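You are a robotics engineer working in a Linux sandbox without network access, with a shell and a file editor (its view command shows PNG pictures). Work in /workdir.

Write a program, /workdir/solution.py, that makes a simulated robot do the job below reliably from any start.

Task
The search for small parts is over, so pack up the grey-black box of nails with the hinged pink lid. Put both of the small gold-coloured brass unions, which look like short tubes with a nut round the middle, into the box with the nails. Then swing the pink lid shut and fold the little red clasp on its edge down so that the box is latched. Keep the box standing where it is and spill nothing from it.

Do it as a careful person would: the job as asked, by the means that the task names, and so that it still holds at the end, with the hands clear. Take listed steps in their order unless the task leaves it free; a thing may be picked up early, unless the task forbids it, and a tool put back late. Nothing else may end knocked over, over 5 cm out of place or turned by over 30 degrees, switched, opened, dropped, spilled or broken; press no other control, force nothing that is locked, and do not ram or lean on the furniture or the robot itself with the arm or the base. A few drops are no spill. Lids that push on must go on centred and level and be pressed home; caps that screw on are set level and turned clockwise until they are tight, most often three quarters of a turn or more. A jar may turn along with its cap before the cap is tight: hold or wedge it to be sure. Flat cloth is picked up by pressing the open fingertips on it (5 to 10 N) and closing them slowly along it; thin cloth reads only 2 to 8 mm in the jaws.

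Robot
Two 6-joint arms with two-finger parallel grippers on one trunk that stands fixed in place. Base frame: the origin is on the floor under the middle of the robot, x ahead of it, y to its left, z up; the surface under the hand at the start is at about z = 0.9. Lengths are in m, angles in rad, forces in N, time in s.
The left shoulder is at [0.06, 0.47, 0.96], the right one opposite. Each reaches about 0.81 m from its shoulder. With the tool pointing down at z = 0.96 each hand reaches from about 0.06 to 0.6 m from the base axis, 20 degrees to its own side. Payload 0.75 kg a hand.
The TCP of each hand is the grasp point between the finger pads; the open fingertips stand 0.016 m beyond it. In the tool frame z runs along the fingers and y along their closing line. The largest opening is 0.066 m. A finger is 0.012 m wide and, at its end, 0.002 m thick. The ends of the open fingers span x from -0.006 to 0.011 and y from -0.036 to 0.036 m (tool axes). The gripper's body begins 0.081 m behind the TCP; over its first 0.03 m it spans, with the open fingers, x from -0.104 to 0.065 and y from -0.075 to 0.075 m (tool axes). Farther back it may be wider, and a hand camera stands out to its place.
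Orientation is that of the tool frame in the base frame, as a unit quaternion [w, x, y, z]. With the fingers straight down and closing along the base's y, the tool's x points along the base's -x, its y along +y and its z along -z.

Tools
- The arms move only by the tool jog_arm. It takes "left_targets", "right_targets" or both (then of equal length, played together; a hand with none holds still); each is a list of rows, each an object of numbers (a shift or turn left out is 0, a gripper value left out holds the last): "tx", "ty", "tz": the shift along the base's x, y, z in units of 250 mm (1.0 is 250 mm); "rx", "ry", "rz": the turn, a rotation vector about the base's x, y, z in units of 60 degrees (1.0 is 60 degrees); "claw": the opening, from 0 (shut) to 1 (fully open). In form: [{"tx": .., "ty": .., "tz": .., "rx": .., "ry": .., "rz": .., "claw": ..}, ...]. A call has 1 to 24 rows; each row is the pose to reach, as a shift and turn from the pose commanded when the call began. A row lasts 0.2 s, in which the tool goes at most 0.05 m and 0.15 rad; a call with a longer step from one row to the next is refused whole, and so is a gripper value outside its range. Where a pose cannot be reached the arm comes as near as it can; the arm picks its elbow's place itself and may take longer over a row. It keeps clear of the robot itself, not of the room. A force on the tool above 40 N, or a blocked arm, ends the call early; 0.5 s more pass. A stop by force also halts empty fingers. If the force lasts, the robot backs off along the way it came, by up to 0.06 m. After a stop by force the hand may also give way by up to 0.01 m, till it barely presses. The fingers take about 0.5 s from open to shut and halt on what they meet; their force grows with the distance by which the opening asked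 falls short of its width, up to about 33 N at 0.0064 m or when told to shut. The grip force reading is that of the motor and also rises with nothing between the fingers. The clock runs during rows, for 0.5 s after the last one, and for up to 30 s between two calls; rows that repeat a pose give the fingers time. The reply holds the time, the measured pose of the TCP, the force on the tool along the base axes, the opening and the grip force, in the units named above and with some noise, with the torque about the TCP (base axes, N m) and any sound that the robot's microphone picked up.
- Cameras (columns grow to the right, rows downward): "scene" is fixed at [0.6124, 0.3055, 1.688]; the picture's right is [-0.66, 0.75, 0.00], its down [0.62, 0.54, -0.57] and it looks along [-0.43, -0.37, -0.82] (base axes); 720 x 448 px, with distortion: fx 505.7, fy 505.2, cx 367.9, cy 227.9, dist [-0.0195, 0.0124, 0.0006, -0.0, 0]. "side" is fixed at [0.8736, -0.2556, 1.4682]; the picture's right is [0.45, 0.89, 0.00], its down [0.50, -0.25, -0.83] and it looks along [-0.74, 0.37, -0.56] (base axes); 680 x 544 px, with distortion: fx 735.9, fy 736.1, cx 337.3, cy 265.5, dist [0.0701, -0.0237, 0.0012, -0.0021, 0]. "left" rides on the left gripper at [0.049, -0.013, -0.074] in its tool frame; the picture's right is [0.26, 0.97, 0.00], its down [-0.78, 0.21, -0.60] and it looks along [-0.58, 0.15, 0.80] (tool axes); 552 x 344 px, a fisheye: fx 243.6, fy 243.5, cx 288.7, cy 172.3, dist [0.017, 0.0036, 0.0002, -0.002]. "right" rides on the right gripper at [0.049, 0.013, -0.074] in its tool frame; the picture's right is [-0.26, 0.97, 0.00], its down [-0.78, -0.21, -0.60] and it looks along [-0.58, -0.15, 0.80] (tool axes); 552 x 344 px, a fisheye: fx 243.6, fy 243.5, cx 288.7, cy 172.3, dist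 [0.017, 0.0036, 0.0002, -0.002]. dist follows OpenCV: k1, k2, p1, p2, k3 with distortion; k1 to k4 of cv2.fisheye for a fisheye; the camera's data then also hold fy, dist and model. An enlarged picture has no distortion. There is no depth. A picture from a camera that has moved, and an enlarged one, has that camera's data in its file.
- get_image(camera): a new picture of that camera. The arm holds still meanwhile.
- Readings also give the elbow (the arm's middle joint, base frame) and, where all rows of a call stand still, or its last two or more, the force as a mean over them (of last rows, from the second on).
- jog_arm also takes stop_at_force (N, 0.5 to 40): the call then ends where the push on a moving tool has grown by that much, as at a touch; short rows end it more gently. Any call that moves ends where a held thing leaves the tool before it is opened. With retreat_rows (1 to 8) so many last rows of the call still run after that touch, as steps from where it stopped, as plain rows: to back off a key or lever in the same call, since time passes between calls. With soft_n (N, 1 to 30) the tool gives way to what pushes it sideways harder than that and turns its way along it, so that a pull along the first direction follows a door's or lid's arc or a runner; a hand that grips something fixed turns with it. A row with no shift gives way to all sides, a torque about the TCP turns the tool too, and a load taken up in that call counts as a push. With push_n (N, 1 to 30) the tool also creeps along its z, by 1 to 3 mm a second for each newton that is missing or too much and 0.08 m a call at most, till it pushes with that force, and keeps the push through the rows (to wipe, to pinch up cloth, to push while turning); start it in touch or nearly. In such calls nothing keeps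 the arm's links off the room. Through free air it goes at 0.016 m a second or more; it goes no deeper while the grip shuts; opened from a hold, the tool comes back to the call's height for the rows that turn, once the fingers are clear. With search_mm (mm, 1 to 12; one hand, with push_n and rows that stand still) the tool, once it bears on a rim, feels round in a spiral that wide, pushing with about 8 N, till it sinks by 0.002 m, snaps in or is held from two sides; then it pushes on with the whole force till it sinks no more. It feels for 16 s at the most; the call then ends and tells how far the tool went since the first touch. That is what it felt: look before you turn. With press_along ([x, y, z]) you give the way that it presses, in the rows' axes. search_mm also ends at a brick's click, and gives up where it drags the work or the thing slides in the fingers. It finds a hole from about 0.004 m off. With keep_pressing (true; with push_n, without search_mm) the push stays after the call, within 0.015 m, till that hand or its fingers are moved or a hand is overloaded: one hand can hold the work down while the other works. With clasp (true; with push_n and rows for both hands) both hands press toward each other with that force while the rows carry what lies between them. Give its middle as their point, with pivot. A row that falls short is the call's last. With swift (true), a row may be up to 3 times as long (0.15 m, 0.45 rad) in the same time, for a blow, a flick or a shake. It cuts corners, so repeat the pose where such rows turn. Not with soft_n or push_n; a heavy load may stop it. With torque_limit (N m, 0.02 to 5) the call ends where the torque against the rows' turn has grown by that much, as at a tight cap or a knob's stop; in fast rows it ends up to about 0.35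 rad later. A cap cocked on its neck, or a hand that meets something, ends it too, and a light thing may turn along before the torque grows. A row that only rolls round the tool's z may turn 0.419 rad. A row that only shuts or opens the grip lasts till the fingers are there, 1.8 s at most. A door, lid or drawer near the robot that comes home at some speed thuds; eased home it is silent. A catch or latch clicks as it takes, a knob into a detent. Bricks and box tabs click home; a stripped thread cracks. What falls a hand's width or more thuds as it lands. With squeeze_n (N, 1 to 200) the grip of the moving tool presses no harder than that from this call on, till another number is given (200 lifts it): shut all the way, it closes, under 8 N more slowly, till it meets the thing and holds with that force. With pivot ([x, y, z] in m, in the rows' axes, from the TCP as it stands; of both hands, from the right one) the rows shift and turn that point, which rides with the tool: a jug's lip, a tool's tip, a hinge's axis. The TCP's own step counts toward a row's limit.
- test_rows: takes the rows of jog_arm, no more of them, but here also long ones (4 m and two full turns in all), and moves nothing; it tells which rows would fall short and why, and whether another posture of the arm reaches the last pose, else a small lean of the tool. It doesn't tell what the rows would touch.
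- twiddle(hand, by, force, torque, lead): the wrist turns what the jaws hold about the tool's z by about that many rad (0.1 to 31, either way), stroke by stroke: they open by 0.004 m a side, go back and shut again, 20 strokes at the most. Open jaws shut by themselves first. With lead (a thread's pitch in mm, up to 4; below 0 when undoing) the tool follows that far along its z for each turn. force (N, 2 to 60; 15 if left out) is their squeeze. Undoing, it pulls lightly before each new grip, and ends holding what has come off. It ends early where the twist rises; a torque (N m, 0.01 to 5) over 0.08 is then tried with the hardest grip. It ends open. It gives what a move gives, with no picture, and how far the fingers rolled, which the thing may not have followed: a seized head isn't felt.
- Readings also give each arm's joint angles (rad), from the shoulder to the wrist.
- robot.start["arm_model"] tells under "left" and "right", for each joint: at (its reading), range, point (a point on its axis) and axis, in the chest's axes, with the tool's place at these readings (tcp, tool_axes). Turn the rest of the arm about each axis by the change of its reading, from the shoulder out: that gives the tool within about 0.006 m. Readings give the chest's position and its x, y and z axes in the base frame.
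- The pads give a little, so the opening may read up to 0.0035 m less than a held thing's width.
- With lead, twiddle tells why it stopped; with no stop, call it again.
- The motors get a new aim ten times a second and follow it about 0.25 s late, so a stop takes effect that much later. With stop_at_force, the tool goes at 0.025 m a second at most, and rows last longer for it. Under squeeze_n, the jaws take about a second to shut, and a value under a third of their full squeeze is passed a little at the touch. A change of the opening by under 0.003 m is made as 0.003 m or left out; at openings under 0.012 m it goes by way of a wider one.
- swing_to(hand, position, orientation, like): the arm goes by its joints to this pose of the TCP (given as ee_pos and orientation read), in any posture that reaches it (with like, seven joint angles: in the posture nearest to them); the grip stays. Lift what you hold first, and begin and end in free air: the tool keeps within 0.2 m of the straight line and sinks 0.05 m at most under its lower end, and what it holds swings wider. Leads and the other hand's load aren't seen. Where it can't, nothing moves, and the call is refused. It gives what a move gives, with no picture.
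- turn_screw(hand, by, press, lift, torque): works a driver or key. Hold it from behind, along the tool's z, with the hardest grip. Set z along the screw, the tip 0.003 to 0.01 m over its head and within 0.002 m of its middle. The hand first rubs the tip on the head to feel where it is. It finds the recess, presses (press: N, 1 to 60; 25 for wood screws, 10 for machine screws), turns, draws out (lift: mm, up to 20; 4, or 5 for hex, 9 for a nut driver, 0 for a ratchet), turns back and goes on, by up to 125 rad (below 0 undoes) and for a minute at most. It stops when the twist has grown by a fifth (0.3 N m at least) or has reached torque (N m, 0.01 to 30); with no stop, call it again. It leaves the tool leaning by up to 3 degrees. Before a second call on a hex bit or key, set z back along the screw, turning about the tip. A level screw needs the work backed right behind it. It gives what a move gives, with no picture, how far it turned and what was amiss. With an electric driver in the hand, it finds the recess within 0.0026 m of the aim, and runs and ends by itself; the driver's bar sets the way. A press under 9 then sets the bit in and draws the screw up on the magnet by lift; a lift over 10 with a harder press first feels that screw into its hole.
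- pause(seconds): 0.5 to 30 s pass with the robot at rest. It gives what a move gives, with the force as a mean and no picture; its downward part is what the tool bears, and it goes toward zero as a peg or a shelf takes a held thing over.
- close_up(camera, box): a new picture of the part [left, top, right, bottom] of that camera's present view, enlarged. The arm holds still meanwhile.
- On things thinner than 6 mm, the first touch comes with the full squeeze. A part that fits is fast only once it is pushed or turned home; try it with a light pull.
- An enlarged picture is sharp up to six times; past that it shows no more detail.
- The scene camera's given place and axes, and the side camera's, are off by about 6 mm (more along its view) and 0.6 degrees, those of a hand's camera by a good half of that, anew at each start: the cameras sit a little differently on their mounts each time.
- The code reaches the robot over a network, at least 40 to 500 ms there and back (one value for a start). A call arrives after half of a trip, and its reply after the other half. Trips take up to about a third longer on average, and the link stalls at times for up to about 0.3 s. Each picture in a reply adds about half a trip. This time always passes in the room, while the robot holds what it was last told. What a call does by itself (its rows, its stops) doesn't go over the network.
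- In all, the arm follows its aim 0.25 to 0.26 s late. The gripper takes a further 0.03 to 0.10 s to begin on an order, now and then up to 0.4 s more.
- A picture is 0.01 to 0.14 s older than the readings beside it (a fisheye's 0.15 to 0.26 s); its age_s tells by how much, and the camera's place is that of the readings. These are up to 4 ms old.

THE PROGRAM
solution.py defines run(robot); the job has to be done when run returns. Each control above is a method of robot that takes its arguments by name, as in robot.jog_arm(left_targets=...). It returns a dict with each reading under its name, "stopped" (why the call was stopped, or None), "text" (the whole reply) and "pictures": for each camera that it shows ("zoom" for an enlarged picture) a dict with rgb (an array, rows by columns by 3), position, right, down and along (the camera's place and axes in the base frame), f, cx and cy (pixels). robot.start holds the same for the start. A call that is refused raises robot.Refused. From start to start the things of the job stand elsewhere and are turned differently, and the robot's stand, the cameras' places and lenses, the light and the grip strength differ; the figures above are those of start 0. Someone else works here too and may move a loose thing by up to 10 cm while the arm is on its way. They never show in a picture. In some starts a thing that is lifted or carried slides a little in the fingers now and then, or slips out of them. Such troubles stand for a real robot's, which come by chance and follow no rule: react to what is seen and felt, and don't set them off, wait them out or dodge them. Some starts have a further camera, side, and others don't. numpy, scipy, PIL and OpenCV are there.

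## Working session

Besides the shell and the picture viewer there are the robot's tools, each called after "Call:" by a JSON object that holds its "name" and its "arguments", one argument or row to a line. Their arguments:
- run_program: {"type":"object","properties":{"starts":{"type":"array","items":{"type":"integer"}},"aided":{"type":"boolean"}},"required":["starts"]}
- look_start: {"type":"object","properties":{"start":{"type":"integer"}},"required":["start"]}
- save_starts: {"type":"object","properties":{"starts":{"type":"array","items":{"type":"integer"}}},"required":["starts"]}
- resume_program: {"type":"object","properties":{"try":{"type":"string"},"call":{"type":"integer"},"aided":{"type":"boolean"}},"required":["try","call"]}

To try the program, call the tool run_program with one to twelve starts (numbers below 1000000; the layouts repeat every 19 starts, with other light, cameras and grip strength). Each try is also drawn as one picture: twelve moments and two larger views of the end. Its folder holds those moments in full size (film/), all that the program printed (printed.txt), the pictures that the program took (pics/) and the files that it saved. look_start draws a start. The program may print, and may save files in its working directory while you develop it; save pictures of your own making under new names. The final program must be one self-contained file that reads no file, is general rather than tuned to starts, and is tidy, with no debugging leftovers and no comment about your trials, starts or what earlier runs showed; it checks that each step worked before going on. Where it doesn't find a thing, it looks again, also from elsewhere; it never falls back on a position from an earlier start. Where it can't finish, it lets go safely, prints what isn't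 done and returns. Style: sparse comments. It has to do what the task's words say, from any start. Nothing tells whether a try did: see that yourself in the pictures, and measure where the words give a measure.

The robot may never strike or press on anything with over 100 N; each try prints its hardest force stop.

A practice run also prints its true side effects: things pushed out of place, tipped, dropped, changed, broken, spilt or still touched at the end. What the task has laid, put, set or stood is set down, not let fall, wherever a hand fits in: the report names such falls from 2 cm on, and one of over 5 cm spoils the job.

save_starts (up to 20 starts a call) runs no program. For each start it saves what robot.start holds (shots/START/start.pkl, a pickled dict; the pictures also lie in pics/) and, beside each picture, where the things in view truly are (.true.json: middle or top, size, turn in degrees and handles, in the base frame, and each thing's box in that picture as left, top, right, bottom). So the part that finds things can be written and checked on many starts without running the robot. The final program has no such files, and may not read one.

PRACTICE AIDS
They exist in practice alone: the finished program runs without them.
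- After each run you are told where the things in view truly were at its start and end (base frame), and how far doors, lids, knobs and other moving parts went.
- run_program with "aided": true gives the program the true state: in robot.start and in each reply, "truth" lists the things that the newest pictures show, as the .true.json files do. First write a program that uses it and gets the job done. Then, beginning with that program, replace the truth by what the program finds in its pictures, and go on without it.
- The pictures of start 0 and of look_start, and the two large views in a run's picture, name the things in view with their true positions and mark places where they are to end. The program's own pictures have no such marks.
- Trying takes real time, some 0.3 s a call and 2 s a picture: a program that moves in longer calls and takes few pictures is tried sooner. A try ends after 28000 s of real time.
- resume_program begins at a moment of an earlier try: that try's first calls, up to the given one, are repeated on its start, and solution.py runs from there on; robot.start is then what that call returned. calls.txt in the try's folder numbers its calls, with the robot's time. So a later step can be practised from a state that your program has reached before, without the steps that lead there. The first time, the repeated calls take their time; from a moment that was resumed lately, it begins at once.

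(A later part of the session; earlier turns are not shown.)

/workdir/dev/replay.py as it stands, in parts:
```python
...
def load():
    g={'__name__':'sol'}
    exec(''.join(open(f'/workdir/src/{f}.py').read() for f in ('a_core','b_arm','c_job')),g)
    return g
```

```bash
cd /workdir && cat src/c_job.py; cat mk.sh; cat dev/dbg.py dev/wrap.py
```

```text
# ---------------------------------------------------------------- the job

def cheapest(options, extra_cost):
    """The option with the lowest total, from (cost, option) pairs; extra_cost is slow and never negative."""
    best, lowest = None, np.inf
    for cost, option in sorted(options, key=lambda pair: pair[0]):
        if cost >= lowest:
            break
        cost += extra_cost(option)
        if cost < lowest:
            best, lowest = option, cost
    return best, lowest


def leaning(arm, p, yaw, tilt):
    """A hand that points down, tilted away from its shoulder; at yaw 0 its camera faces the shoulder."""
    sideways = unit(np.cross(UP, p - arm.base))
    return rot(-sideways * tilt) @ frame(-UP, rot(UP * yaw) @ sideways)


def tip_height(R, opening):
    """How high the point between the fingertips is when their lowest corner touches down."""
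    return 0.005 * abs(R[2, 0]) + opening / 2 * abs(R[2, 1])


class Job(Body):
    def __init__(self, robot):
        super().__init__(robot)
        self.inside, self.delivered = [], 0

    def hand_points(self, p, R, opening):
        return [self.belief.to_box(p + points @ R.T) for points in (np.vstack(finger_points(opening)), PALM)]

    def crowding(self, poses, opening, gap=gap_to_box):
        """Cost of the hand's nearness to the bench and the box; infinite if it would touch."""
        worst = 0.0
        for p, R in poses:
            fingers, palm = self.hand_points(p, R, opening)
            room = min(gap(fingers, self.lid_angle), gap_to_box(palm, self.lid_angle) - 0.006, palm[:, 2].min() - 0.018)
            if room < 0.003:
                return np.inf
            worst = max(worst, 100 * (0.014 - room))
        return worst

    def nearest_arm(self, p):
        return min(self.arms, key=lambda arm: np.linalg.norm(arm.shoulder - p))

    def other(self, arm):
        return self.arms[arm is self.arms[0]]

    def in_box(self, p, margin=0.0):
        return np.all(np.abs(self.belief.to_box(p)[:2]) < BODY[:2] - margin)

    # Finding things

    def viewpoint(self, arm, targets, distance, closing=None, wanted=None):
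        """A pose that points the hand at one of the targets, with the wanted points in sight."""
        options = []
        for target, yaw, tilt in itertools.product(targets, np.radians(range(-135, 136, 15)), np.radians(range(0, 51, 5))):
            R = leaning(arm, target, yaw, tilt)
            off = 0.1 * abs(yaw) if closing is None else 2 * (1 - R[:, 1] @ closing)
            options.append((tilt + off, (target - distance * R[:, 2], R)))

        def extra_cost(pose):
            cost = arm.strain([pose])
            if cost < np.inf:
                cost += self.crowding([pose], MAX_OPENING) + (0 if wanted is None else 6 * arm.unseen(wanted, *pose))
            return cost

        return cheapest(options, extra_cost)[0]

    def find_box(self, views=()):
        views = list(views) + [self.picture(name) for name in self.fixed]
        for angle in (self.lid_angle, LID_OPEN):
            found = locate_box(views, self.bench, angle)
            if found is not None:
                x, y, yaw = found
                if angle == 0 and np.cos(yaw - self.belief.x[27]) < 0:
                    yaw += np.pi
                self.belief.put_box(x, y, yaw)
                return True
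        return False

    def study_box(self, arm, distance=0.14, closing=Y):
        """Looks at the box from above, and searches for it anew if it is not where it was."""
        self.park(self.other(arm))
        belief = self.belief
        for attempt in range(5):
            wanted = box_edges(0.3 * UP, self.lid_angle)[0]
            if self.lid_angle == 0:
                wanted = np.vstack([wanted] + [CLASP + [-0.02, 0, -0.015]] * 40)
            targets = belief.to_base([[x, y, 0.03] for x in (-0.03, -0.01, 0.01) for y in (-0.015, 0.015)])
            pose = self.viewpoint(arm, targets, distance + 0.015 * attempt, belief.box()[1] @ closing, belief.to_base(wanted))
            if pose is not None:
                self.travel(arm, *pose, MAX_OPENING, tolerance=None)
                view, found = self.look(arm, 80)
                if found:
                    return view
            if attempt % 2:
                self.park(arm)
                self.find_box()
                belief.doubt_arm(arm.first)
            else:
                belief.box_may_have_moved(0.008)
        raise Trouble(f"the {arm.side} hand's camera cannot make out the box")

    def count_inside(self, arm):
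        spots = gold_spots(self.study_box(arm), self.bench + 0.018)
        self.inside = [s.middle for s in spots if self.in_box(s.middle, 0.002)]

    def loose_spots(self, view, doubt):
        spots = [s for s in gold_spots(view, self.bench + 0.006) if s.doubt < doubt and not self.in_box(s.middle)]
        return [s for s in spots if np.linalg.norm(s.middle - self.belief.box()[0]) < 0.5]

    def leads(self):
        """Places where a union may lie: first by the fixed cameras, then by a sweep with the hands."""
        self.park(*self.arms)
        spots = [s for name in self.fixed for s in self.loose_spots(self.picture(name), 3)]
        yield from sorted(spots, key=lambda s: s.doubt + 3 * np.linalg.norm(s.middle - self.belief.box()[0]))
        for y, x in itertools.product((0.17, -0.17, 0, 0.33, -0.33), (-0.05, 0.11)):
            target = self.belief.box()[0] + [x, y, 0]
            arm = self.nearest_arm(target)
            pose = self.viewpoint(arm, [target], 0.2, Y)
            if pose is not None:
                self.park(self.other(arm))
                self.travel(arm, *pose, MAX_OPENING, tolerance=None)
                yield from self.loose_spots(self.look(arm)[0], 2)

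    def spot_near(self, arm, p, within):
        spots = [s for s in self.loose_spots(self.look(arm)[0], 2.5) if np.linalg.norm(s.middle - p) < within]
        return min(spots, key=lambda s: np.linalg.norm(s.middle - p) + 0.01 * s.doubt, default=None)

    def find_union(self):
        tried = []
        for lead in self.leads():
            arm = self.nearest_arm(lead.middle)
            pose = self.viewpoint(arm, [lead.middle], 0.11)
            if pose is None or any(np.linalg.norm(lead.middle - p) < 0.015 for p in tried):
                continue
            tried.append(lead.middle)
            self.park(self.other(arm))
            self.travel(arm, *pose, MAX_OPENING, tolerance=None)
            spot = self.spot_near(arm, lead.middle, 0.14)
            if spot is not None and spot.doubt < 1.5:
                return spot
        return None

    # The unions

    def grasp_poses(self, spot, R):
        z = R[:, 2]
        p = spot.middle + 0.0045 * z / -z[2]
        p[2] = self.bench + tip_height(R, 0.024)
        return (p + z * (self.bench + CARRY_HEIGHT - p[2]) / z[2], R), (p, R)

    def plan_grasp(self, spot, current=None):
        options = []
        for arm, quarter, skew, tilt, lean, spare in itertools.product(
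                self.arms, range(4), (0, 0.2, -0.2), np.radians(range(-45, 21, 5)), (0, 0.12, -0.12), (0.022, 0.012)):
            R = frame(-UP, rot(UP * (quarter * np.pi / 2 + skew)) @ spot.axis) @ rot(Y * tilt) @ rot(X * lean)
            lengthwise = quarter % 2 == 0
            cost = tilt ** 2 + 0.7 * lengthwise + 1.5 * abs(skew) + 4 * abs(lean) + 60 * (0.022 - spare)
            if current is not None:
                cost += 0.5 * np.linalg.norm(R - current.pose()[1]) if arm is current else 1.5
            if np.linalg.norm(spot.middle - 0.216 * R[:, 2] - arm.shoulder) < 0.575:
                options.append((cost, (arm, R, spare + (UNION_LENGTH if lengthwise else UNION_WIDTH))))

        def extra_cost(option):
            arm, R, opening = option
            hover, low = self.grasp_poses(spot, R)
            cost = self.crowding([hover] + between(hover, low, 0.02), opening)
            return cost + arm.strain([hover, low]) if cost < np.inf else cost

        return cheapest(options, extra_cost)[0]

    def pick(self, spot):
        """Returns the arm that holds the union, or None."""
        arm = None
        for _ in range(4):
            plan = self.plan_grasp(spot, arm)
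            if plan is None:
                raise Trouble("a union lies where no hand can take it")
            arm, R, opening = plan
            self.park(self.other(arm))
            hover = self.grasp_poses(spot, R)[0]
            self.travel(arm, *hover, opening)
            before, spot = spot, self.spot_near(arm, spot.middle, 0.14)
            if spot is None:
                return None
            if np.linalg.norm(spot.middle - before.middle) < 0.008 and abs(spot.axis @ before.axis) > 0.97:
                break
        else:
            return None
        hover, low = self.grasp_poses(spot, R)
        near = (low[0] + 0.36 * (hover[0] - low[0]), R)
        if self.move(arm, [hover, near], 0.01, 0.002) and self.touch_down(arm, low):
            self.grip(arm, 0)
            if self.holds(arm):
                height = tip_height(R, arm.opening)
                self.belief.learn(lambda x: arm.pose(x=x)[0][2] - height - x[26], 0.0012)
                if self.move(arm, [hover], 0.008, 0.004) and self.holds(arm):
                    return arm
        self.let_go(arm, opening)
        self.belief.doubt_arm(arm.first)
        self.count_inside(arm)
        return None

    def touch_down(self, arm, pose):
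        """Sets the fingertips lightly on the bench. False if they meet something well above it."""
        going = self.move(arm, [pose], 0.004, free=False)
        for _ in range(4):
            if not going or arm.force[2] > 9.5:
                break
            going = self.press(arm, -0.003 * UP, arm.claw * MAX_OPENING, 1)
        return going and arm.pose()[0][2] - pose[0][2] < 0.008

    def holds(self, arm):
        return 0.004 < arm.opening < UNION_LENGTH + 0.005

    def let_go(self, arm, opening):
        self.grip(arm, opening)
        p, R = arm.pose()
        rise = self.bench + CARRY_HEIGHT + 0.01 - p[2]
        if rise > 0:
            self.move(arm, [(p + R[:, 2] * rise / R[2, 2], R)], 0.01)

    def plan_drop(self, arm):
        """A low way from here into the box that passes beside the lid."""
        (p0, R0), belief = arm.pose(), self.belief
        x0, y0, _ = belief.to_box(p0)
        beside = np.sign(y0) * (BODY[1] + 0.045)
        routes = ((0, []), (0.2, [[0, beside, CARRY_HEIGHT]]),
                  (0.4, [[x0, beside, CARRY_HEIGHT], [0, beside, CARRY_HEIGHT]]),
                  (5, [[x0, y0, 0.09], [0, 0, 0.09]]))
        options = []
        # The ends of the box hold nothing but nails; other small parts lie in its middle.
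        for x, y in itertools.product((-0.015, 0.012), (-0.067, 0.067)):
            p = belief.to_base([x, y, 0.021])
            taken = sum(max(0, 0.032 - np.linalg.norm((p - q)[:2])) for q in self.inside)
            for yaw, tilt in itertools.product(np.radians(range(-150, 151, 15)), np.radians(range(0, 41, 5))):
                R = leaning(arm, p, yaw, tilt)
                for detour, vias in routes:
                    cost = 200 * taken + 2 * abs(y - y0) + detour + tilt ** 2 + 0.5 * np.linalg.norm(R - R0)
                    options.append((cost, (p, R, vias)))

        def poses(option):
            p, R, vias = option
            points = [belief.to_base(via) for via in vias] + [p + R[:, 2] * (self.bench + CARRY_HEIGHT - p[2]) / R[2, 2]]
            spin = rotvec(R @ R0.T) / len(points)
            return [(point, rot(spin * (i + 1)) @ R0) for i, point in enumerate(points)] + [(p, R)]

        def extra_cost(option):
            way = [(p0, R0)] + poses(option)
            if arm.strain(way[-1:]) == np.inf:
                return np.inf
            way = [pose for a, b in zip(way, way[1:]) for pose in between(a, b, 0.02, 0.3)]
            cost = self.crowding(way, arm.opening + 0.008, gap_to_walls)
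            return cost + arm.strain([(p0, R0)] + way) if cost < np.inf else cost

        option = cheapest(options, extra_cost)[0]
        return option and poses(option)

    def deliver(self, arm):
        way, width = self.plan_drop(arm), arm.opening
        if way is None:
            p, R = arm.pose()
            self.move(arm, [(p - UP * (p[2] - self.bench - 0.006), R)], 0.006, free=False)
            self.let_go(arm, width + 0.008)
            raise Trouble("there is no way to carry a union into the box")
        if self.move(arm, way[:-1], 0.015, 0.004) and self.holds(arm):
            self.move(arm, way[-1:], 0.005, free=False)
        self.delivered += bool(self.in_box(arm.pose()[0], 0.012))
        self.let_go(arm, width + 0.008)

    def pack(self):
        for _ in range(10):
            if len(self.inside) >= 2:
                return
            spot = self.find_union()
            if spot is None:
                break
            arm = self.pick(spot)
            if arm is not None:
                self.deliver(arm)
                self.count_inside(arm)
        if len(self.inside) < 2 and (spot is not None or self.delivered < 2):
            raise Trouble(f"only {len(self.inside)} of the two unions got into the box")

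    # The lid

    def lid_sweep(self, side, dip, swing, flip):
        """Poses and openings that take one end of the lid loosely between the fingers and carry it over."""
        box_R = self.belief.box()[1]
        inward = rot(UP * swing * side) @ (-side * Y)
        z, raised = inward * np.cos(dip) - UP * np.sin(dip), inward * np.sin(dip) + UP * np.cos(dip)
        level = side * np.cross(raised, z)
        # Bearing of the working fingertip from the hinge, roll, opening, and which finger works.
        keys = np.array([[196, 50, 0.052, 1], [140, 30, 0.042, 1], [95, 0, 0.032, 1], [55, -15, 0.032, -1], [7, -50, 0.052, -1]])
        poses, openings = [], []
        for s in np.linspace(0, len(keys) - 1, 33):
            bearing, roll, opening, finger = (np.interp(s, range(len(keys)), column) for column in keys.T)
            apart = level * np.cos(np.radians(roll)) - raised * np.sin(np.radians(roll))
            tip = swung(HINGE - 0.067 * X, np.radians(bearing)) + side * Y * (BODY[1] - 0.011)
            poses.append((self.belief.to_base(tip - finger * apart * opening / 2), box_R @ frame(z, flip * apart)))
            openings.append(opening)
        return poses, openings, box_R @ (side * Y)

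    def plan_lid(self):
        options = [(abs(dip - 0.75) + abs(swing), (arm, side, dip, swing, flip)) for arm, side, dip, swing, flip
                   in itertools.product(self.arms, (1, -1), (0.65, 0.75, 0.85), (0, 0.2, -0.2, 0.4), (1, -1))]

        def extra_cost(option):
            poses = self.lid_sweep(*option[1:])[0][::4]
            lowest = min(self.hand_points(p, R, 0)[1][:, 2].min() for p, R in poses)
            return option[0].strain(poses) + 20 * max(0, 0.04 - lowest)

        return cheapest(options, extra_cost)[0]

    def swing_lid(self, arm, poses, openings, outward):
        p, R = poses[0]
        self.travel(arm, p + 0.045 * outward + 0.015 * UP, R, openings[0], 0.003)
        self.lid_touched, self.heard = True, ""
        going = self.move(arm, [(p + 0.02 * outward, R)], 0.008, 0.002) and self.move(arm, [(p, R)], 0.005)
        for part in (slice(1, 17), slice(17, 27), slice(27, None)):
            # A thud means that the lid has got away and is down already.
            if going and "thud" not in self.heard:
                going = self.follow({arm: arm.path(poses[part], 1, 1)}, claws=openings[part])
        p, R = arm.pose()
        if p[2] > poses[-1][0][2] + 0.005:
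            self.move(arm, [(p + 0.012 * UP, R), (p + 0.045 * outward + 0.02 * UP, R)])
        else:
            p = poses[-1][0]
            self.move(arm, [(p + 0.016 * outward - 0.002 * UP, R)], 0.002)
            self.move(arm, [(p + 0.045 * outward + 0.015 * UP, R)])

    def shut_lid(self):
        for _ in range(3):
            plan = self.plan_lid()
            if plan is None:
                break
            self.study_box(plan[0])
            self.swing_lid(plan[0], *self.lid_sweep(*plan[1:]))
            self.belief.box_may_have_moved(0.004)
            self.study_box(plan[0])
            if self.lid_angle == 0:
                return
        raise Trouble("the lid is not shut")

    # The clasp

    def pinch_pose(self, R, point, opening):
        """The hand's pose with its lower fingertip at this point of the box."""
        return self.belief.to_base(point) + R[:, 1] * np.sign(R[2, 1]) * opening / 2, R

    def plan_pinch(self, slope):
        options = []
        for arm, flip, lean in itertools.product(self.arms, (1, -1), (0, 0.2, -0.2, 0.4, -0.4)):
            R = self.belief.box()[1] @ rot(-Y * slope) @ frame(-UP, flip * X) @ rot(Y * lean)
            options.append((2 * abs(lean), (arm, R)))

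        def extra_cost(option):
            arm, R = option
            return arm.strain([self.pinch_pose(R, CLASP + [-0.02, 0, z], 0.06) for z in (0.05, 0, -0.03)])

        return cheapest(options, extra_cost)[0]

    def pinch_clasp(self, arm, R):
        """One finger folds the clasp; the other bears on the lid, so that the squeeze snaps the clasp home."""
        arc = [self.pinch_pose(R, CLASP + rot(Y * angle) @ [-0.003, 0, -0.018], 0.06) for angle in np.radians([85, 60, 40, 20])]
        self.travel(arm, arc[0][0] + 0.025 * UP, R, 0.06)
        self.heard, opening = "", 0.055
        if self.move(arm, [(arc[0][0] + 0.005 * UP, R)], 0.008, 0.002) and self.move(arm, arc, 0.003):
            self.grip(arm, opening)
            seat = np.array([-0.053, 0, LID_TOP - opening * abs(R[2, 1])])
            going = self.move(arm, [self.pinch_pose(R, seat, opening)], 0.003, free=False)
            rest = arm.aim
            for sink, squeeze in ((0.007, 0), (0.004, 0.004), (0.002, 0.004), (0.002, 0.004), (0.003, 0.004), (0.003, 0.03)):
                if not going or "click" in self.heard:
                    break
                opening -= squeeze
                going = self.press(arm, -UP * sink * (np.linalg.norm(arm.force) < 31), opening)
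            self.grip(arm, arm.opening + 0.002)
            if going:
                self.drive({arm: [(arm.aim + rest) / 2, rest]}, hold=0)
        p, R = arm.pose()
        self.move(arm, [(p - 0.05 * R[:, 2], R)], 0.01)
        self.belief.box_may_have_moved(0.004)

    def clasp_angle(self, arm):
        view = self.study_box(arm, 0.12)
        angles = np.arange(-20, 71)
        ends = [[CLASP + rot(Y * np.radians(a)) @ [-0.004, y, -0.022] for y in (-0.005, 0, 0.005)] for a in angles]
        r, g, _ = view.colours(0.5)
        redness = sample(r - g, view.project(self.belief.to_base(ends))).mean(1)
        return angles[redness > redness.max() / 2].max() if redness.max() > 30 else np.inf

    def latch(self):
        clicked = False
        for slope in np.radians([26, 28, 23, 26]):
            plan = self.plan_pinch(slope)
            if plan is None:
                break
            angle = self.clasp_angle(plan[0])
            if self.lid_angle != 0:
                self.shut_lid()
                continue
            self.pinch_clasp(*plan)
            clicked |= "click" in self.heard
            if self.clasp_angle(plan[0]) < (9 if clicked else 4):
                return
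        raise Trouble("the clasp is not latched")

    def work(self):
        self.park(*self.arms)
        if not self.find_box([View(self.robot.start["pictures"][name]) for name in self.fixed]):
            raise Trouble("the box was not found")
        for arm in self.arms:
            self.study_box(arm, 0.19)
            self.study_box(arm, 0.13, np.sign(arm.base[1]) * X)
        self.pack()
        self.shut_lid()
        self.latch()


def run(robot):
    job = Job(robot)
    try:
        job.work()
        print("Both unions are in the box, and the box is shut and latched.")
    except Trouble as trouble:
        print("Not finished:", trouble)
    job.park(*job.arms)
#!/bin/bash
cd /workdir; (cat src/a_core.py src/b_arm.py src/c_job.py; echo "VERBOSE=${1:-0}"; cat dev/dbg.py $2 dev/wrap.py) > solution.py; python3 -c "import ast;ast.parse(open('solution.py').read())"

def _wrapm(cls,name,fmt):
    old=getattr(cls,name)
    def new(self,*a,**k):
        r=old(self,*a,**k)
        try: t=fmt(self,r,*a,**k)
        except Exception as e: t=f'fmt {e!r}'
        if t: print(f'[{len(self.robot.log)-1}] {name}',t)
        return r
    setattr(cls,name,new)
_mm=lambda v:(np.asarray(v)*1e3).round(1)
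_last=[]
_ob=EdgeFit.best
def _best(s):
    r=_ob(s); _last.append((int(r.good),int(r.visible),float((np.linalg.norm(r.shift[:3])*1e3).round(1)))); return r
EdgeFit.best=_best
def _f(s,r,arm,*a):
    pc=[l for l in s.robot.log if l[0]=='get_image'][-1][2]['pictures'][arm.side]['position']; p,R=arm.chain(arm.q)[:2]
    t=f'{arm.side[0]} {r[1]} {_last} box {_mm(s.belief.x[24:27])} {np.degrees(s.belief.x[27]):.1f}'; _last.clear(); return t
_wrapm(Body,'look',_f)
_wrapm(Job,'spot_near',lambda s,r,*a:r and f'{_mm(r.middle)} {np.degrees(np.arctan2(r.axis[1],r.axis[0]))%180:.0f} doubt {r.doubt:.2f}' or 'none')
_wrapm(Body,'grip',lambda s,r,arm,o:f'{o:.3f} -> {arm.opening} at {_mm(s.belief.to_box(arm.pose()[0]))} {_mm(arm.pose()[0])}')
_wrapm(Job,'count_inside',lambda s,r,arm:str([_mm(s.belief.to_box(p)) for p in s.inside]))
if VERBOSE: _wrapm(Body,'move',lambda s,r,arm,poses,*a,**k:f'{arm.side[0]} to {_mm(s.belief.to_box(poses[-1][0]))} err {_mm(arm.pose()[0]-poses[-1][0])} F {arm.force}')
def _p(s,r,arm,shift,o,hold=3):
    if hold==1: return
    rr=s.robot.log[-1][2]; p,R=arm.pose(); u=R[:,1]*np.sign(R[2,1])*arm.opening/2
    return f'{arm.side[0]} ask {o:.3f} op {arm.opening} grip {rr[arm.side+"_finger_force"]} F {arm.force} C {_mm(s.belief.to_box(p-u))} T {_mm(s.belief.to_box(p+u))}'
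_wrapm(Body,'press',_p)
_wrapm(Job,'clasp_angle',lambda s,r,arm:str(r))
_wrapm(Job,'touch_down',lambda s,r,arm,pose:f'{r} {arm.side[0]} err {_mm(arm.pose()[0]-pose[0])} F {arm.force} tilt {np.degrees(np.arccos(-pose[1][2,2])):.0f}')

import pickle as _pk
class _Spy:
    def __init__(s,robot): s._r=robot; s.start=robot.start; s.Refused=robot.Refused; s.log=[('start',{},dict(robot.start))]
    def __getattr__(s,name):
        def call(**k):
            r=getattr(s._r,name)(**k); s.log.append((name,k,r))
            extra=[l for l in r['text'].split('\n') if l.startswith('heard') or r['stopped'] and not l.startswith(('left','right','chest','time'))]
            if extra: print('   >>',len(s.log)-1,extra)
            return r
        return call
def _checkpoint(name):
    old=getattr(Job,name)
    def new(s):
        st={'x':s.belief.x,'P':s.belief.P,'arms':[{k:getattr(a,k) for k in ('q','aim','told','claw','opening','force')} for a in s.arms],'start':s.robot.start,'inside':s.inside,'lid_angle':s.lid_angle,'lid_touched':s.lid_touched}
        _pk.dump(st,open(f'state_{name}_{len(s.robot.log)-1}.pkl','wb'))
        return old(s)
    setattr(Job,name,new)
for _n in ('shut_lid','latch'): _checkpoint(_n)
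_run=run
def run(robot):
    np.set_printoptions(suppress=True,linewidth=200,precision=4)
    spy=_Spy(robot)
    try:
        if 'STATE' in globals():
            st=_pk.load(open(STATE,'rb')); spy.start=st['start']; job=Job(spy)
            spy.log*=int(STATE.split('_')[-1][:-4])+1
            job.belief.x,job.belief.P=st['x'],st['P']
            for a,d in zip(job.arms,st['arms']): a.__dict__.update(d)
            for k in ('inside','lid_angle','lid_touched'): setattr(job,k,st[k])
            stage(job)
        else: _run(spy)
    finally: _pk.dump(spy.log,open('log.pkl','wb'))
def snap(job,tag,cam='side',half=0.13):
    v=job.picture(cam); c=v.project(job.belief.to_base([0.02,0,0.04])); h=half*v.f[0]/np.linalg.norm(job.belief.box()[0]-v.p)
    r=job.robot.close_up(camera=cam,box=[int(c[0]-1.3*h),int(c[1]-h),int(c[0]+1.3*h),int(c[1]+h)])
    cv2.imwrite(f'snap_{tag}.png',r['pictures']['zoom']['rgb'][...,::-1])
```

```bash
cd /workdir && ./mk.sh 0 && ls runs 2>/dev/null | tail -3; ls
```

```text
016_start0
016_start10
016_start15
dev
mk.sh
mont.py
pics
runs
shots
solution.py
src
start0
summ.py
v
```

Call:
{"name": "run_program", "arguments": {
  "starts": [10,18]
}}

```text
start 10: the program ran to its end; ended at 201 s after 102 calls; force stops 0; side effects: none; picture: runs/017_start10/film.png
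truly, at the start (base frame, m): brass union middle [0.556, 0.176, 0.906], turned 77.0 degrees; nail box middle [0.408, -0.08, 0.917], turned -90.0 degrees; brass union middle [0.463, -0.251, 0.906], turned 51.0 degrees; nail box lid middle [0.504, -0.08, 0.935], turned to 166.0 degrees (shut 0.0, open 166.0); nail box clasp middle [0.557, -0.08, 0.953], turned to 60.0 degrees (shut 0.0, open 60.0); rusty nail middle [0.382, -0.143, 0.906], turned -87.0 degrees; rusty nail middle [0.387, -0.129, 0.91], turned -128.0 degrees; rusty nail middle [0.393, -0.146, 0.91], turned -120.0 degrees; rusty nail middle [0.391, -0.144, 0.906], turned 91.0 degrees; rusty nail middle [0.407, -0.145, 0.913], turned 116.0 degrees; rusty nail middle [0.405, -0.136, 0.909], turned 67.0 degrees; rusty nail middle [0.397, -0.136, 0.906], turned -82.0 degrees; rusty nail middle [0.414, -0.142, 0.913], turned -69.0 degrees; rusty nail middle [0.401, -0.141, 0.906], turned -84.0 degrees; rusty nail middle [0.411, -0.141, 0.91], turned -104.0 degrees; rusty nail middle [0.425, -0.145, 0.912], turned 96.0 degrees
truly, at the end (base frame, m): brass union middle [0.424, -0.018, 0.923], turned 98.0 degrees; nail box middle [0.408, -0.084, 0.917], turned -91.0 degrees; brass union middle [0.415, -0.15, 0.92], turned 59.0 degrees; nail box lid middle [0.409, -0.084, 0.946], turned to -0.0 degrees (shut 0.0, open 166.0); nail box clasp middle [0.362, -0.083, 0.933], turned to -0.0 degrees (shut 0.0, open 60.0); vice jaw middle [0.284, -0.7, 0.97], slid to 0.0 (shut 0.0, open 0.08); rusty nail middle [0.391, -0.149, 0.91], turned -121.0 degrees; rusty nail middle [0.39, -0.147, 0.906], turned 90.0 degrees; rusty nail middle [0.38, -0.146, 0.906], turned -88.0 degrees; rusty nail middle [0.405, -0.149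, 0.912], turned 115.0 degrees; vice screw bar middle [0.21, -0.7, 0.946], turned to 0.0 degrees (shut 0.0, open 200.0); rusty nail middle [0.424, -0.151, 0.912], turned 103.0 degrees; rusty nail middle [0.412, -0.146, 0.912], turned -69.0 degrees; rusty nail middle [0.4, -0.144, 0.906], turned -85.0 degrees; rusty nail middle [0.404, -0.14, 0.909], turned 69.0 degrees; rusty nail middle [0.409, -0.145, 0.909], turned -106.0 degrees
truly, parts that move: nail box lid turns from 0 (shut) to 166 (open) degrees: 166 at the start, -0 to 166 on the way, -0 at the end; nail box clasp turns from 0 (shut) to 60 (open) degrees: 60 at the start, -0 to 60 on the way, -0 at the end; vice jaw slides from 0 (shut) to 80 (open) mm: 0 at the start, 0 to 0 on the way, 0 at the end; vice screw bar turns from 0 (shut) to 200 (open) degrees: 0 at the start, 0 to 0 on the way, 0 at the end
[6] look l True [(57, 68, 7.3), (154, 166, 9.0)] box [405.7 -79.8 899.6] 1.4
[9] look l True [(58, 68, 0.4), (165, 180, 2.1)] box [402.8 -80.9 900.1] 0.1
[13] look r True [(52, 68, 7.5), (169, 180, 7.6)] box [404.3 -81.8 900.6] 0.2
[16] look r True [(68, 68, 7.4), (158, 169, 2.4)] box [408.2 -81.3 899.4] 0.5
[22] look r True [(66, 68, 0.4), (90, 91, 3.4)] box [407.7 -83.6 899.6] 0.4
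[22] spot_near [ 462.  -252.7  905.6] 51 doubt 0.18
[25] look r False [(45, 61, 0.8)] box [407.7 -83.6 899.6] 0.4
[25] spot_near [ 462.4 -252.7  905.6] 51 doubt 0.16
[28] touch_down True r err [-0.3 -0.9 -1. ] F [ 8.2  5.7 14.8] tilt 0
[29] grip 0.000 -> 0.0129 at [  51.6 -169.2   -1.2] [ 460.7 -252.4  898.3]
[33] grip 0.021 -> 0.0209 at [ 11.2 -66.9  22. ] [ 419.2 -150.7  921.5]
[37] look r True [(68, 68, 0.3), (138, 149, 0.9)] box [407.4 -83.1 900. ] 0.4
[37] count_inside [array([  8.1, -64.9,  18. ])]
[43] look l False [(60, 68, 0.2), (2, 13, 0.7)] box [407.4 -83.1 900. ] 0.4
[43] spot_near [551.9 175.8 906. ] 80 doubt 1.20
[46] look l False [(0, 0, 0.0)] box [407.4 -83.1 900. ] 0.4
[46] spot_near [554.2 182.2 906. ] 77 doubt 0.86
[51] touch_down True l err [-1.2 -0.6 -7. ] F [ 9.3 -1.8  9.9] tilt 25
[52] grip 0.000 -> 0.0131 at [147.9 260.2  -4. ] [553.5 178.1 896. ]
[57] grip 0.021 -> 0.0209 at [13.1 67.  21. ] [417.4 -13.  920.7]
[61] look l True [(68, 68, 0.2), (136, 147, 0.5)] box [405.  -79.9 900. ] 0.7
[61] count_inside [array([  6.9, -65.9,  18. ]), array([14.1, 65.4, 18. ])]
[64] look l True [(67, 68, 0.1), (137, 148, 0.9)] box [405.  -79.9 900.1] 0.7
   >> 74 ['heard: thud']
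[79] look l False [(68, 68, 0.2), (92, 119, 0.9)] box [405.  -79.9 900.1] 0.7
[82] look l True [(68, 68, 0.2), (116, 142, 1.9)] box [404.3 -82.1 900.1] -0.7
[86] look r True [(65, 68, 0.3), (124, 132, 0.9)] box [404.3 -82.5 899.8] -0.7
[86] clasp_angle 70
[91] grip 0.055 -> 0.055 at [-25.9   0.3  39.5] [378.4 -81.9 939.3]
[93] press r ask 0.055 op 0.0552 grip 1.0 F [ 6.4 11.8  8.9] C [-51.    1.3  23.7] T [-1.8  1.  48.6]
[94] press r ask 0.051 op 0.0529 grip 5.8 F [ 5.1  8.1 11.9] C [-48.6   1.2  24.7] T [-1.5  0.9 48.8]
   >> 95 ['heard: click']
[95] press r ask 0.047 op 0.0495 grip 8.0 F [ 5.8  9.4 12.7] C [-46.5   1.   25. ] T [-2.6  0.9 47.8]
[96] grip 0.052 -> 0.0529 at [-24.9   0.7  36. ] [379.4 -81.4 935.8]
[101] look r True [(64, 68, 0.2), (125, 136, 1.2)] box [404.  -83.1 899.8] -0.6
[101] clasp_angle 2
Both unions are in the box, and the box is shut and latched.

start 18: the program ran to its end; ended at 240 s after 99 calls; force stops 0; side effects: nail tipped; picture: runs/017_start18/film.png
truly, at the start (base frame, m): brass union middle [0.543, 0.136, 0.906], turned 24.0 degrees; nail box middle [0.409, -0.08, 0.917], turned -90.0 degrees; brass union middle [0.441, -0.314, 0.906], turned -34.0 degrees; nail box lid middle [0.504, -0.08, 0.935], turned to 166.0 degrees (shut 0.0, open 166.0); nail box clasp middle [0.557, -0.08, 0.953], turned to 60.0 degrees (shut 0.0, open 60.0); rusty nail middle [0.382, -0.143, 0.906], turned -87.0 degrees; rusty nail middle [0.393, -0.146, 0.91], turned -120.0 degrees; rusty nail middle [0.391, -0.144, 0.906], turned 91.0 degrees; rusty nail middle [0.387, -0.129, 0.91], turned -128.0 degrees; rusty nail middle [0.407, -0.145, 0.913], turned 116.0 degrees; rusty nail middle [0.389, -0.016, 0.914],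 turned -65.0 degrees; rusty nail middle [0.393, -0.025, 0.917], turned -128.0 degrees; rusty nail middle [0.405, -0.136, 0.909], turned 67.0 degrees; rusty nail middle [0.378, -0.018, 0.906], turned -88.0 degrees; rusty nail middle [0.397, -0.136, 0.906], turned -82.0 degrees; rusty nail middle [0.414, -0.142, 0.913], turned -69.0 degrees
truly, at the end (base frame, m): brass union middle [0.398, -0.006, 0.92], turned 10.0 degrees; nail box middle [0.408, -0.079, 0.917], turned -89.0 degrees; brass union middle [0.439, -0.156, 0.915], turned -40.0 degrees; nail box lid middle [0.409, -0.079, 0.946], turned to -0.0 degrees (shut 0.0, open 166.0); nail box clasp middle [0.361, -0.08, 0.933], turned to -0.0 degrees (shut 0.0, open 60.0); vice jaw middle [0.285, -0.7, 0.97], slid to 0.0 (shut 0.0, open 0.08); rusty nail middle [0.392, -0.145, 0.91], turned -117.0 degrees; rusty nail middle [0.381, -0.143, 0.906], turned -86.0 degrees; rusty nail middle [0.391, -0.143, 0.906], turned 93.0 degrees; rusty nail middle [0.406, -0.144, 0.912], turned 115.0 degrees; vice screw bar middle [0.21, -0.7, 0.946], turned to 0.0 degrees (shut 0.0, open 200.0); rusty nail middle [0.413, -0.141, 0.913], turned -69.0 degrees; rusty nail middle [0.41, -0.141, 0.906], turned 95.0 degrees; rusty nail middle [0.424, -0.144, 0.912], turned 95.0 degrees; rusty nail middle [0.401, -0.14, 0.906], turned -83.0 degrees; rusty nail middle [0.404, -0.135, 0.909], turned 71.0 degrees
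truly, parts that move: nail box lid turns from 0 (shut) to 166 (open) degrees: 166 at the start, -0 to 166 on the way, -0 at the end; nail box clasp turns from 0 (shut) to 60 (open) degrees: 60 at the start, -0 to 60 on the way, -0 at the end; vice jaw slides from 0 (shut) to 80 (open) mm: 0 at the start, 0 to 0 on the way, 0 at the end; vice screw bar turns from 0 (shut) to 200 (open) degrees: 0 at the start, 0 to 0 on the way, 0 at the end
[6] look l True [(58, 68, 3.6), (161, 171, 6.3)] box [410.1 -73.6 899.8] -0.2
[9] look l True [(55, 68, 0.1), (170, 180, 2.3)] box [413.3 -72.7 901. ] 0.5
[13] look r True [(66, 68, 6.6), (146, 157, 8.5)] box [413.7 -76.5 900.6] 0.4
[16] look r True [(68, 68, 0.3), (170, 180, 3.9)] box [410.1 -84.5 901. ] -0.1
[22] look r True [(63, 68, 0.1), (38, 41, 1.4)] box [409.2 -84.5 900.9] -0.2
[22] spot_near [ 439.3 -317.8  906.9] 147 doubt 0.25
[25] look r False [(0, 0, 0.0)] box [409.2 -84.5 900.9] -0.2
[25] spot_near [ 440.  -316.2  906.9] 146 doubt 0.18
[28] touch_down True r err [-0.3 -0.2 -1.5] F [ 4.4  2.9 12. ] tilt 0
[29] grip 0.000 -> 0.013 at [  31.1 -232.3   -1.8] [ 439.3 -316.9  899.1]
[33] grip 0.021 -> 0.0208 at [ 11.9 -68.   20.3] [ 420.5 -152.9  920.5]
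[37] look r True [(68, 68, 0.1), (137, 148, 1.1)] box [409.3 -84.9 900.1] -0.2
[37] count_inside [array([ 14.6, -69.8,  18. ])]
[43] look l False [(62, 68, 0.2), (9, 20, 2.5)] box [409.3 -84.9 900.1] -0.2
[43] spot_near [543.3 134.2 906.1] 24 doubt 0.16
[46] look l False [(15, 42, 3.0)] box [409.3 -84.9 900.1] -0.2
[46] spot_near [539.1 127.7 906.1] 23 doubt 0.60
[53] touch_down True l err [-0.6  0.1 -6. ] F [ 3.3 -5.5  9.9] tilt 35
[54] grip 0.000 -> 0.013 at [132.  214.1  -2.3] [542.1 128.7 897.9]
[59] grip 0.021 -> 0.0208 at [-13.3  66.3  21.8] [393.8 -16.1 922. ]
[63] look l True [(66, 68, 0.1), (141, 152, 0.3)] box [406.9 -82.1 900. ] 0.1
[63] count_inside [array([ 15.2, -72.8,  18. ]), array([-9.9, 71.5, 18. ])]
[67] look r True [(67, 68, 0.1), (139, 148, 0.9)] box [407.  -82.1 900.1] 0.1
   >> 75 ['heard: thud']
[80] look r True [(67, 68, 0.1), (127, 138, 0.9)] box [407.2 -79.7 900.2] 1.6
[83] look r True [(65, 68, 0.1), (125, 137, 0.8)] box [407.  -80.  900.4] 1.6
[83] clasp_angle 70
[88] grip 0.055 -> 0.0549 at [-26.    0.3  40.4] [380.9 -80.4 940.8]
[90] press r ask 0.055 op 0.0554 grip 1.9 F [ 4.5  9.3 15.3] C [-50.8   0.9  24. ] T [-1.5  0.6 49.2]
[91] press r ask 0.051 op 0.0528 grip 5.4 F [ 2.2  5.  14.9] C [-48.1   1.2  24.3] T [-1.3  1.1 48.7]
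   >> 92 ['heard: click']
[92] press r ask 0.047 op 0.0499 grip 10.2 F [ 2.1  5.  17.4] C [-45.7   1.4  26. ] T [-1.5  1.2 49.2]
[93] grip 0.052 -> 0.0528 at [-23.8   0.6  36.2] [383.2 -80.1 936.5]
[98] look r True [(66, 68, 0.1), (128, 137, 2.2)] box [405.  -80.8 900.5] 1.5
[98] clasp_angle 2
Both unions are in the box, and the box is shut and latched.
```

```bash
cd /workdir && ls -R runs/017_start18 | head -50; cat runs/017_start18/calls.txt | head -20; ls shots; ls shots/18/ shots/18/pics
```

```text
runs/017_start18:
calls.txt
film
film.png
log.pkl
pics
printed.txt
solution.py
state_latch_80.pkl
state_shut_lid_63.pkl

runs/017_start18/film:
00_0s.png
01_19s.png
02_38s.png
03_51s.png
04_69s.png
05_91s.png
06_97s.png
07_116s.png
08_140s.png
09_174s.png
10_208s.png
11_240s.png

runs/017_start18/pics:
000_left.json
000_left.png
000_right.json
000_right.png
000_scene.json
000_scene.png
000_side.json
000_side.png
002_scene.json
002_scene.png
003_side.json
003_side.png
007_left.json
007_left.png
011_left.json
011_left.png
017_right.json
017_right.png
021_right.json
021_right.png
024_scene.json
024_scene.png
025_side.json
025_side.png
1 4.0 s jog_arm
2 4.7 s get_image
3 5.5 s get_image
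4 11.4 s jog_arm
5 12.9 s jog_arm
6 13.4 s get_image
7 18.9 s jog_arm
8 20.3 s jog_arm
9 20.8 s get_image
10 26.1 s jog_arm
11 30.7 s jog_arm
12 32.2 s jog_arm
13 32.6 s get_image
14 38.0 s jog_arm
15 39.5 s jog_arm
16 40.1 s get_image
17 44.9 s jog_arm
18 45.5 s get_image
19 46.2 s get_image
20 49.7 s jog_arm
0
1
10
11
12
13
14
15
16
17
18
19
2
3
4
5
6
7
8
9
shots/18/:
pics
start.pkl

shots/18/pics:
000_left.json
000_left.png
000_left.true.json
000_right.json
000_right.png
000_right.true.json
000_scene.json
000_scene.png
000_scene.true.json
000_side.json
000_side.png
000_side.true.json
```

View /workdir/runs/017_start18/film.png

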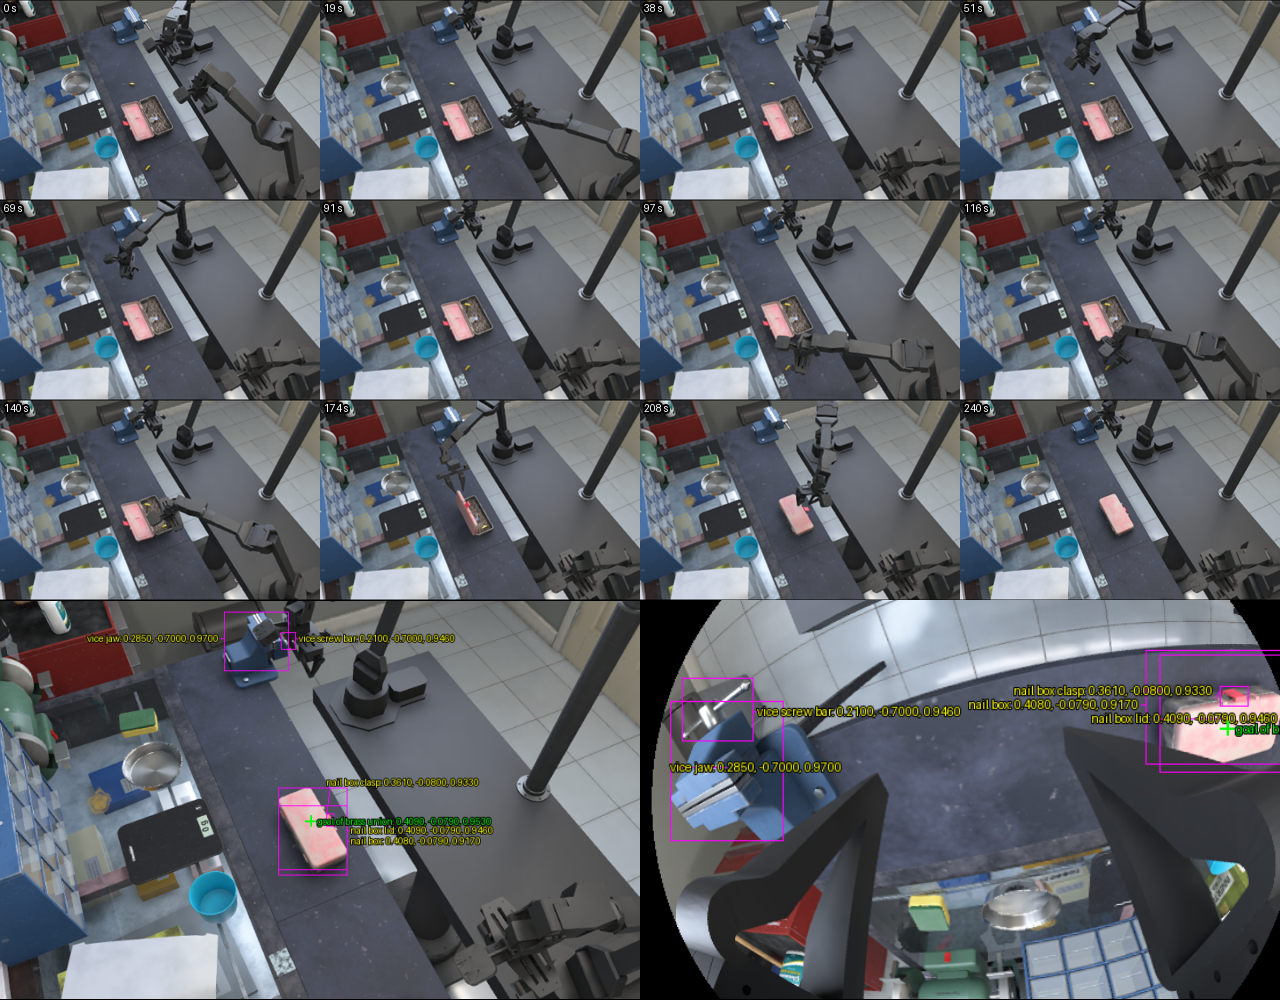

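```bash
cd /workdir && python3 - <<'E'
import json,glob
for s in (18,0,5):
  for c in ('scene','side','left','right'):
    try: t=json.load(open(f'shots/{s}/pics/000_{c}.true.json'))
    except Exception as e: print(s,c,'none'); continue
    L=t if isinstance(t,list) else t.get('things',t)
    print(s,c,len(L),[ (x.get('name')) for x in L][:40] if isinstance(L,list) else list(L)[:10])
print(json.dumps(json.load(open('shots/18/pics/000_scene.true.json')))[:2500])
E
ls runs/017_start18/pics; ls dev
```

```text
18 scene 16 ['brass union', 'nail box', 'brass union', 'nail box lid', 'nail box clasp', 'rusty nail', 'rusty nail', 'rusty nail', 'rusty nail', 'rusty nail', 'rusty nail', 'rusty nail', 'rusty nail', 'rusty nail', 'rusty nail', 'rusty nail']
18 side 16 ['brass union', 'nail box', 'brass union', 'nail box lid', 'nail box clasp', 'rusty nail', 'rusty nail', 'rusty nail', 'rusty nail', 'rusty nail', 'rusty nail', 'rusty nail', 'rusty nail', 'rusty nail', 'rusty nail', 'rusty nail']
18 left 16 ['brass union', 'nail box', 'brass union', 'nail box lid', 'nail box clasp', 'rusty nail', 'rusty nail', 'rusty nail', 'rusty nail', 'rusty nail', 'rusty nail', 'rusty nail', 'rusty nail', 'rusty nail', 'rusty nail', 'rusty nail']
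18 right 16 ['brass union', 'nail box', 'brass union', 'nail box lid', 'nail box clasp', 'rusty nail', 'rusty nail', 'rusty nail', 'rusty nail', 'rusty nail', 'rusty nail', 'rusty nail', 'rusty nail', 'rusty nail', 'rusty nail', 'rusty nail']
0 scene 16 ['brass union', 'nail box', 'brass union', 'nail box lid', 'nail box clasp', 'rusty nail', 'rusty nail', 'rusty nail', 'rusty nail', 'rusty nail', 'rusty nail', 'rusty nail', 'rusty nail', 'rusty nail', 'rusty nail', 'rusty nail']
0 side 16 ['brass union', 'nail box', 'brass union', 'nail box lid', 'nail box clasp', 'rusty nail', 'rusty nail', 'rusty nail', 'rusty nail', 'rusty nail', 'rusty nail', 'rusty nail', 'rusty nail', 'rusty nail', 'rusty nail', 'rusty nail']
0 left 16 ['brass union', 'nail box', 'brass union', 'nail box lid', 'nail box clasp', 'rusty nail', 'rusty nail', 'rusty nail', 'rusty nail', 'rusty nail', 'rusty nail', 'rusty nail', 'rusty nail', 'rusty nail', 'rusty nail', 'rusty nail']
0 right 16 ['brass union', 'nail box', 'brass union', 'nail box lid', 'nail box clasp', 'rusty nail', 'rusty nail', 'rusty nail', 'rusty nail', 'rusty nail', 'rusty nail', 'rusty nail', 'rusty nail', 'rusty nail', 'rusty nail', 'rusty nail']
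5 scene 16 ['brass union', 'nail box', 'brass union', 'nail box lid', 'nail box clasp', 'rusty nail', 'rusty nail', 'rusty nail', 'rusty nail', 'rusty nail', 'rusty nail', 'rusty nail', 'rusty nail', 'rusty nail', 'rusty nail', 'rusty nail']
5 side 16 ['brass union', 'nail box', 'brass union', 'nail box lid', 'nail box clasp', 'rusty nail', 'rusty nail', 'rusty nail', 'rusty nail', 'rusty nail', 'rusty nail', 'rusty nail', 'rusty nail', 'rusty nail', 'rusty nail', 'rusty nail']
5 left 16 ['brass union', 'nail box', 'brass union', 'nail box lid', 'nail box clasp', 'rusty nail', 'rusty nail', 'rusty nail', 'rusty nail', 'rusty nail', 'rusty nail', 'rusty nail', 'rusty nail', 'rusty nail', 'rusty nail', 'rusty nail']
5 right 16 ['brass union', 'nail box', 'brass union', 'nail box lid', 'nail box clasp', 'rusty nail', 'rusty nail', 'rusty nail', 'rusty nail', 'rusty nail', 'rusty nail', 'rusty nail', 'rusty nail', 'rusty nail', 'rusty nail', 'rusty nail']
{"time_s": 0.0, "things": [{"name": "brass union", "centre": [0.543, 0.136, 0.906], "size": [0.024, 0.014, 0.012], "yaw": 24.0, "tilt": 0, "foot_top_z": [0.9, 0.912], "box": [326, 370, 338, 384]}, {"name": "nail box", "centre": [0.409, -0.08, 0.917], "size": [0.205, 0.091, 0.034], "yaw": -90.0, "tilt": 0, "foot_top_z": [0.9, 0.934], "box": [314, 213, 389, 308]}, {"name": "brass union", "centre": [0.441, -0.314, 0.906], "size": [0.024, 0.014, 0.012], "yaw": -34.0, "tilt": 0, "foot_top_z": [0.9, 0.912], "box": [292, 185, 302, 191]}, {"name": "nail box lid", "centre": [0.504, -0.08, 0.935], "handles": [[0.547, -0.112, 0.95]], "moves": "turns", "axis": [0.0, 1.0, 0.0], "pivot": [0.456, -0.08, 0.935], "now": 166.0, "shut_open": [0.0, 166.0], "box": [273, 227, 347, 317]}, {"name": "nail box clasp", "centre": [0.557, -0.08, 0.953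], "handles": [[0.565, -0.08, 0.96]], "moves": "turns", "axis": [0.0, 1.0, 0.0], "pivot": [0.546, -0.08, 0.948], "now": 60.0, "shut_open": [0.0, 60.0], "box": [275, 271, 290, 282]}, {"name": "rusty nail", "centre": [0.382, -0.143, 0.906], "size": [0.045, 0.006, 0.006], "yaw": -87.0, "tilt": 2, "foot_top_z": [0.902, 0.91], "box": [347, 229, 356, 244]}, {"name": "rusty nail", "centre": [0.393, -0.146, 0.91], "size": [0.045, 0.006, 0.006], "yaw": -120.0, "tilt": 46, "foot_top_z": [0.905, 0.914], "box": [343, 227, 347, 244]}, {"name": "rusty nail", "centre": [0.391, -0.144, 0.906], "size": [0.05, 0.006, 0.006], "yaw": 91.0, "tilt": 2, "foot_top_z": [0.902, 0.91], "box": [341, 227, 351, 245]}, {"name": "rusty nail", "centre": [0.387, -0.129, 0.91], "size": [0.05, 0.006, 0.006], "yaw": -128.0, "tilt": 88, "foot_top_z": [0.905, 0.916], "box": [346, 231, 354, 249]}, {"name": "rusty nail", "centre": [0.407, -0.145, 0.913], "size": [0.045, 0.006, 0.006], "yaw": 116.0, "tilt": 4, "foot_top_z": [0.909, 0.916], "box": [331, 230, 347, 243]}, {"name": "rusty nail", "centre": [0.389, -0.016, 0.914], "size": [0.05, 0.006, 0.006], "yaw": -65.0, "tilt": 5, "foot_top_z": [0.91, 0.917], "box": [364, 274, 382, 289]}, {"name": "rusty nail", "centre": [0.393, -0.025, 0.917], "size": [0.045, 0.006, 0.006], "yaw": -128.0, "tilt": 4, "foot_top_z": [0.912, 0.922], "box": [365, 268, 371, 288]}, {"name": "rusty nail", "centre": [0.405, -0.136, 0.909], "size": [0.05, 0.006, 0.006], "yaw": 67.0, "tilt": 66, "foot_top_z": [0.904, 0.914], "box": [341, 230, 343, 249]}, {"name": "rusty nail", "centre": [0.378, -0.018, 0.906], "size": [0.05, 0.006, 0.006], "yaw": -88.0, "til
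000_left.json
000_left.png
000_right.json
000_right.png
000_scene.json
000_scene.png
000_side.json
000_side.png
002_scene.json
002_scene.png
003_side.json
003_side.png
007_left.json
007_left.png
011_left.json
011_left.png
017_right.json
017_right.png
021_right.json
021_right.png
024_scene.json
024_scene.png
025_side.json
025_side.png
029_right.json
029_right.png
033_right.json
033_right.png
049_right.json
049_right.png
052_scene.json
052_scene.png
053_side.json
053_side.png
057_left.json
057_left.png
061_left.json
061_left.png
083_left.json
083_left.png
088_right.json
088_right.png
105_right.json
105_right.png
108_right.json
108_right.png
126_right.json
126_right.png
avg.pkl
base.py
dbg.py
e1.py
e2.py
e3.py
e4.py
e5.py
e6.py
e7.py
e8.py
err.pkl
fits.pkl
mkset.py
ov.py
par.pkl
replay.py
set.pkl
show.py
t1.py
t10.py
t11.py
t12.py
t13.py
t14.py
t15.py
t2.py
t3.py
t4.py
t5.py
t6.py
t7.py
t8.py
t9.py
tmpcore.py
u1.py
u2.py
u3.py
u4.py
u5.py
u6.py
u7.py
u7.sh
u8.py
vis.py
wrap.py
```

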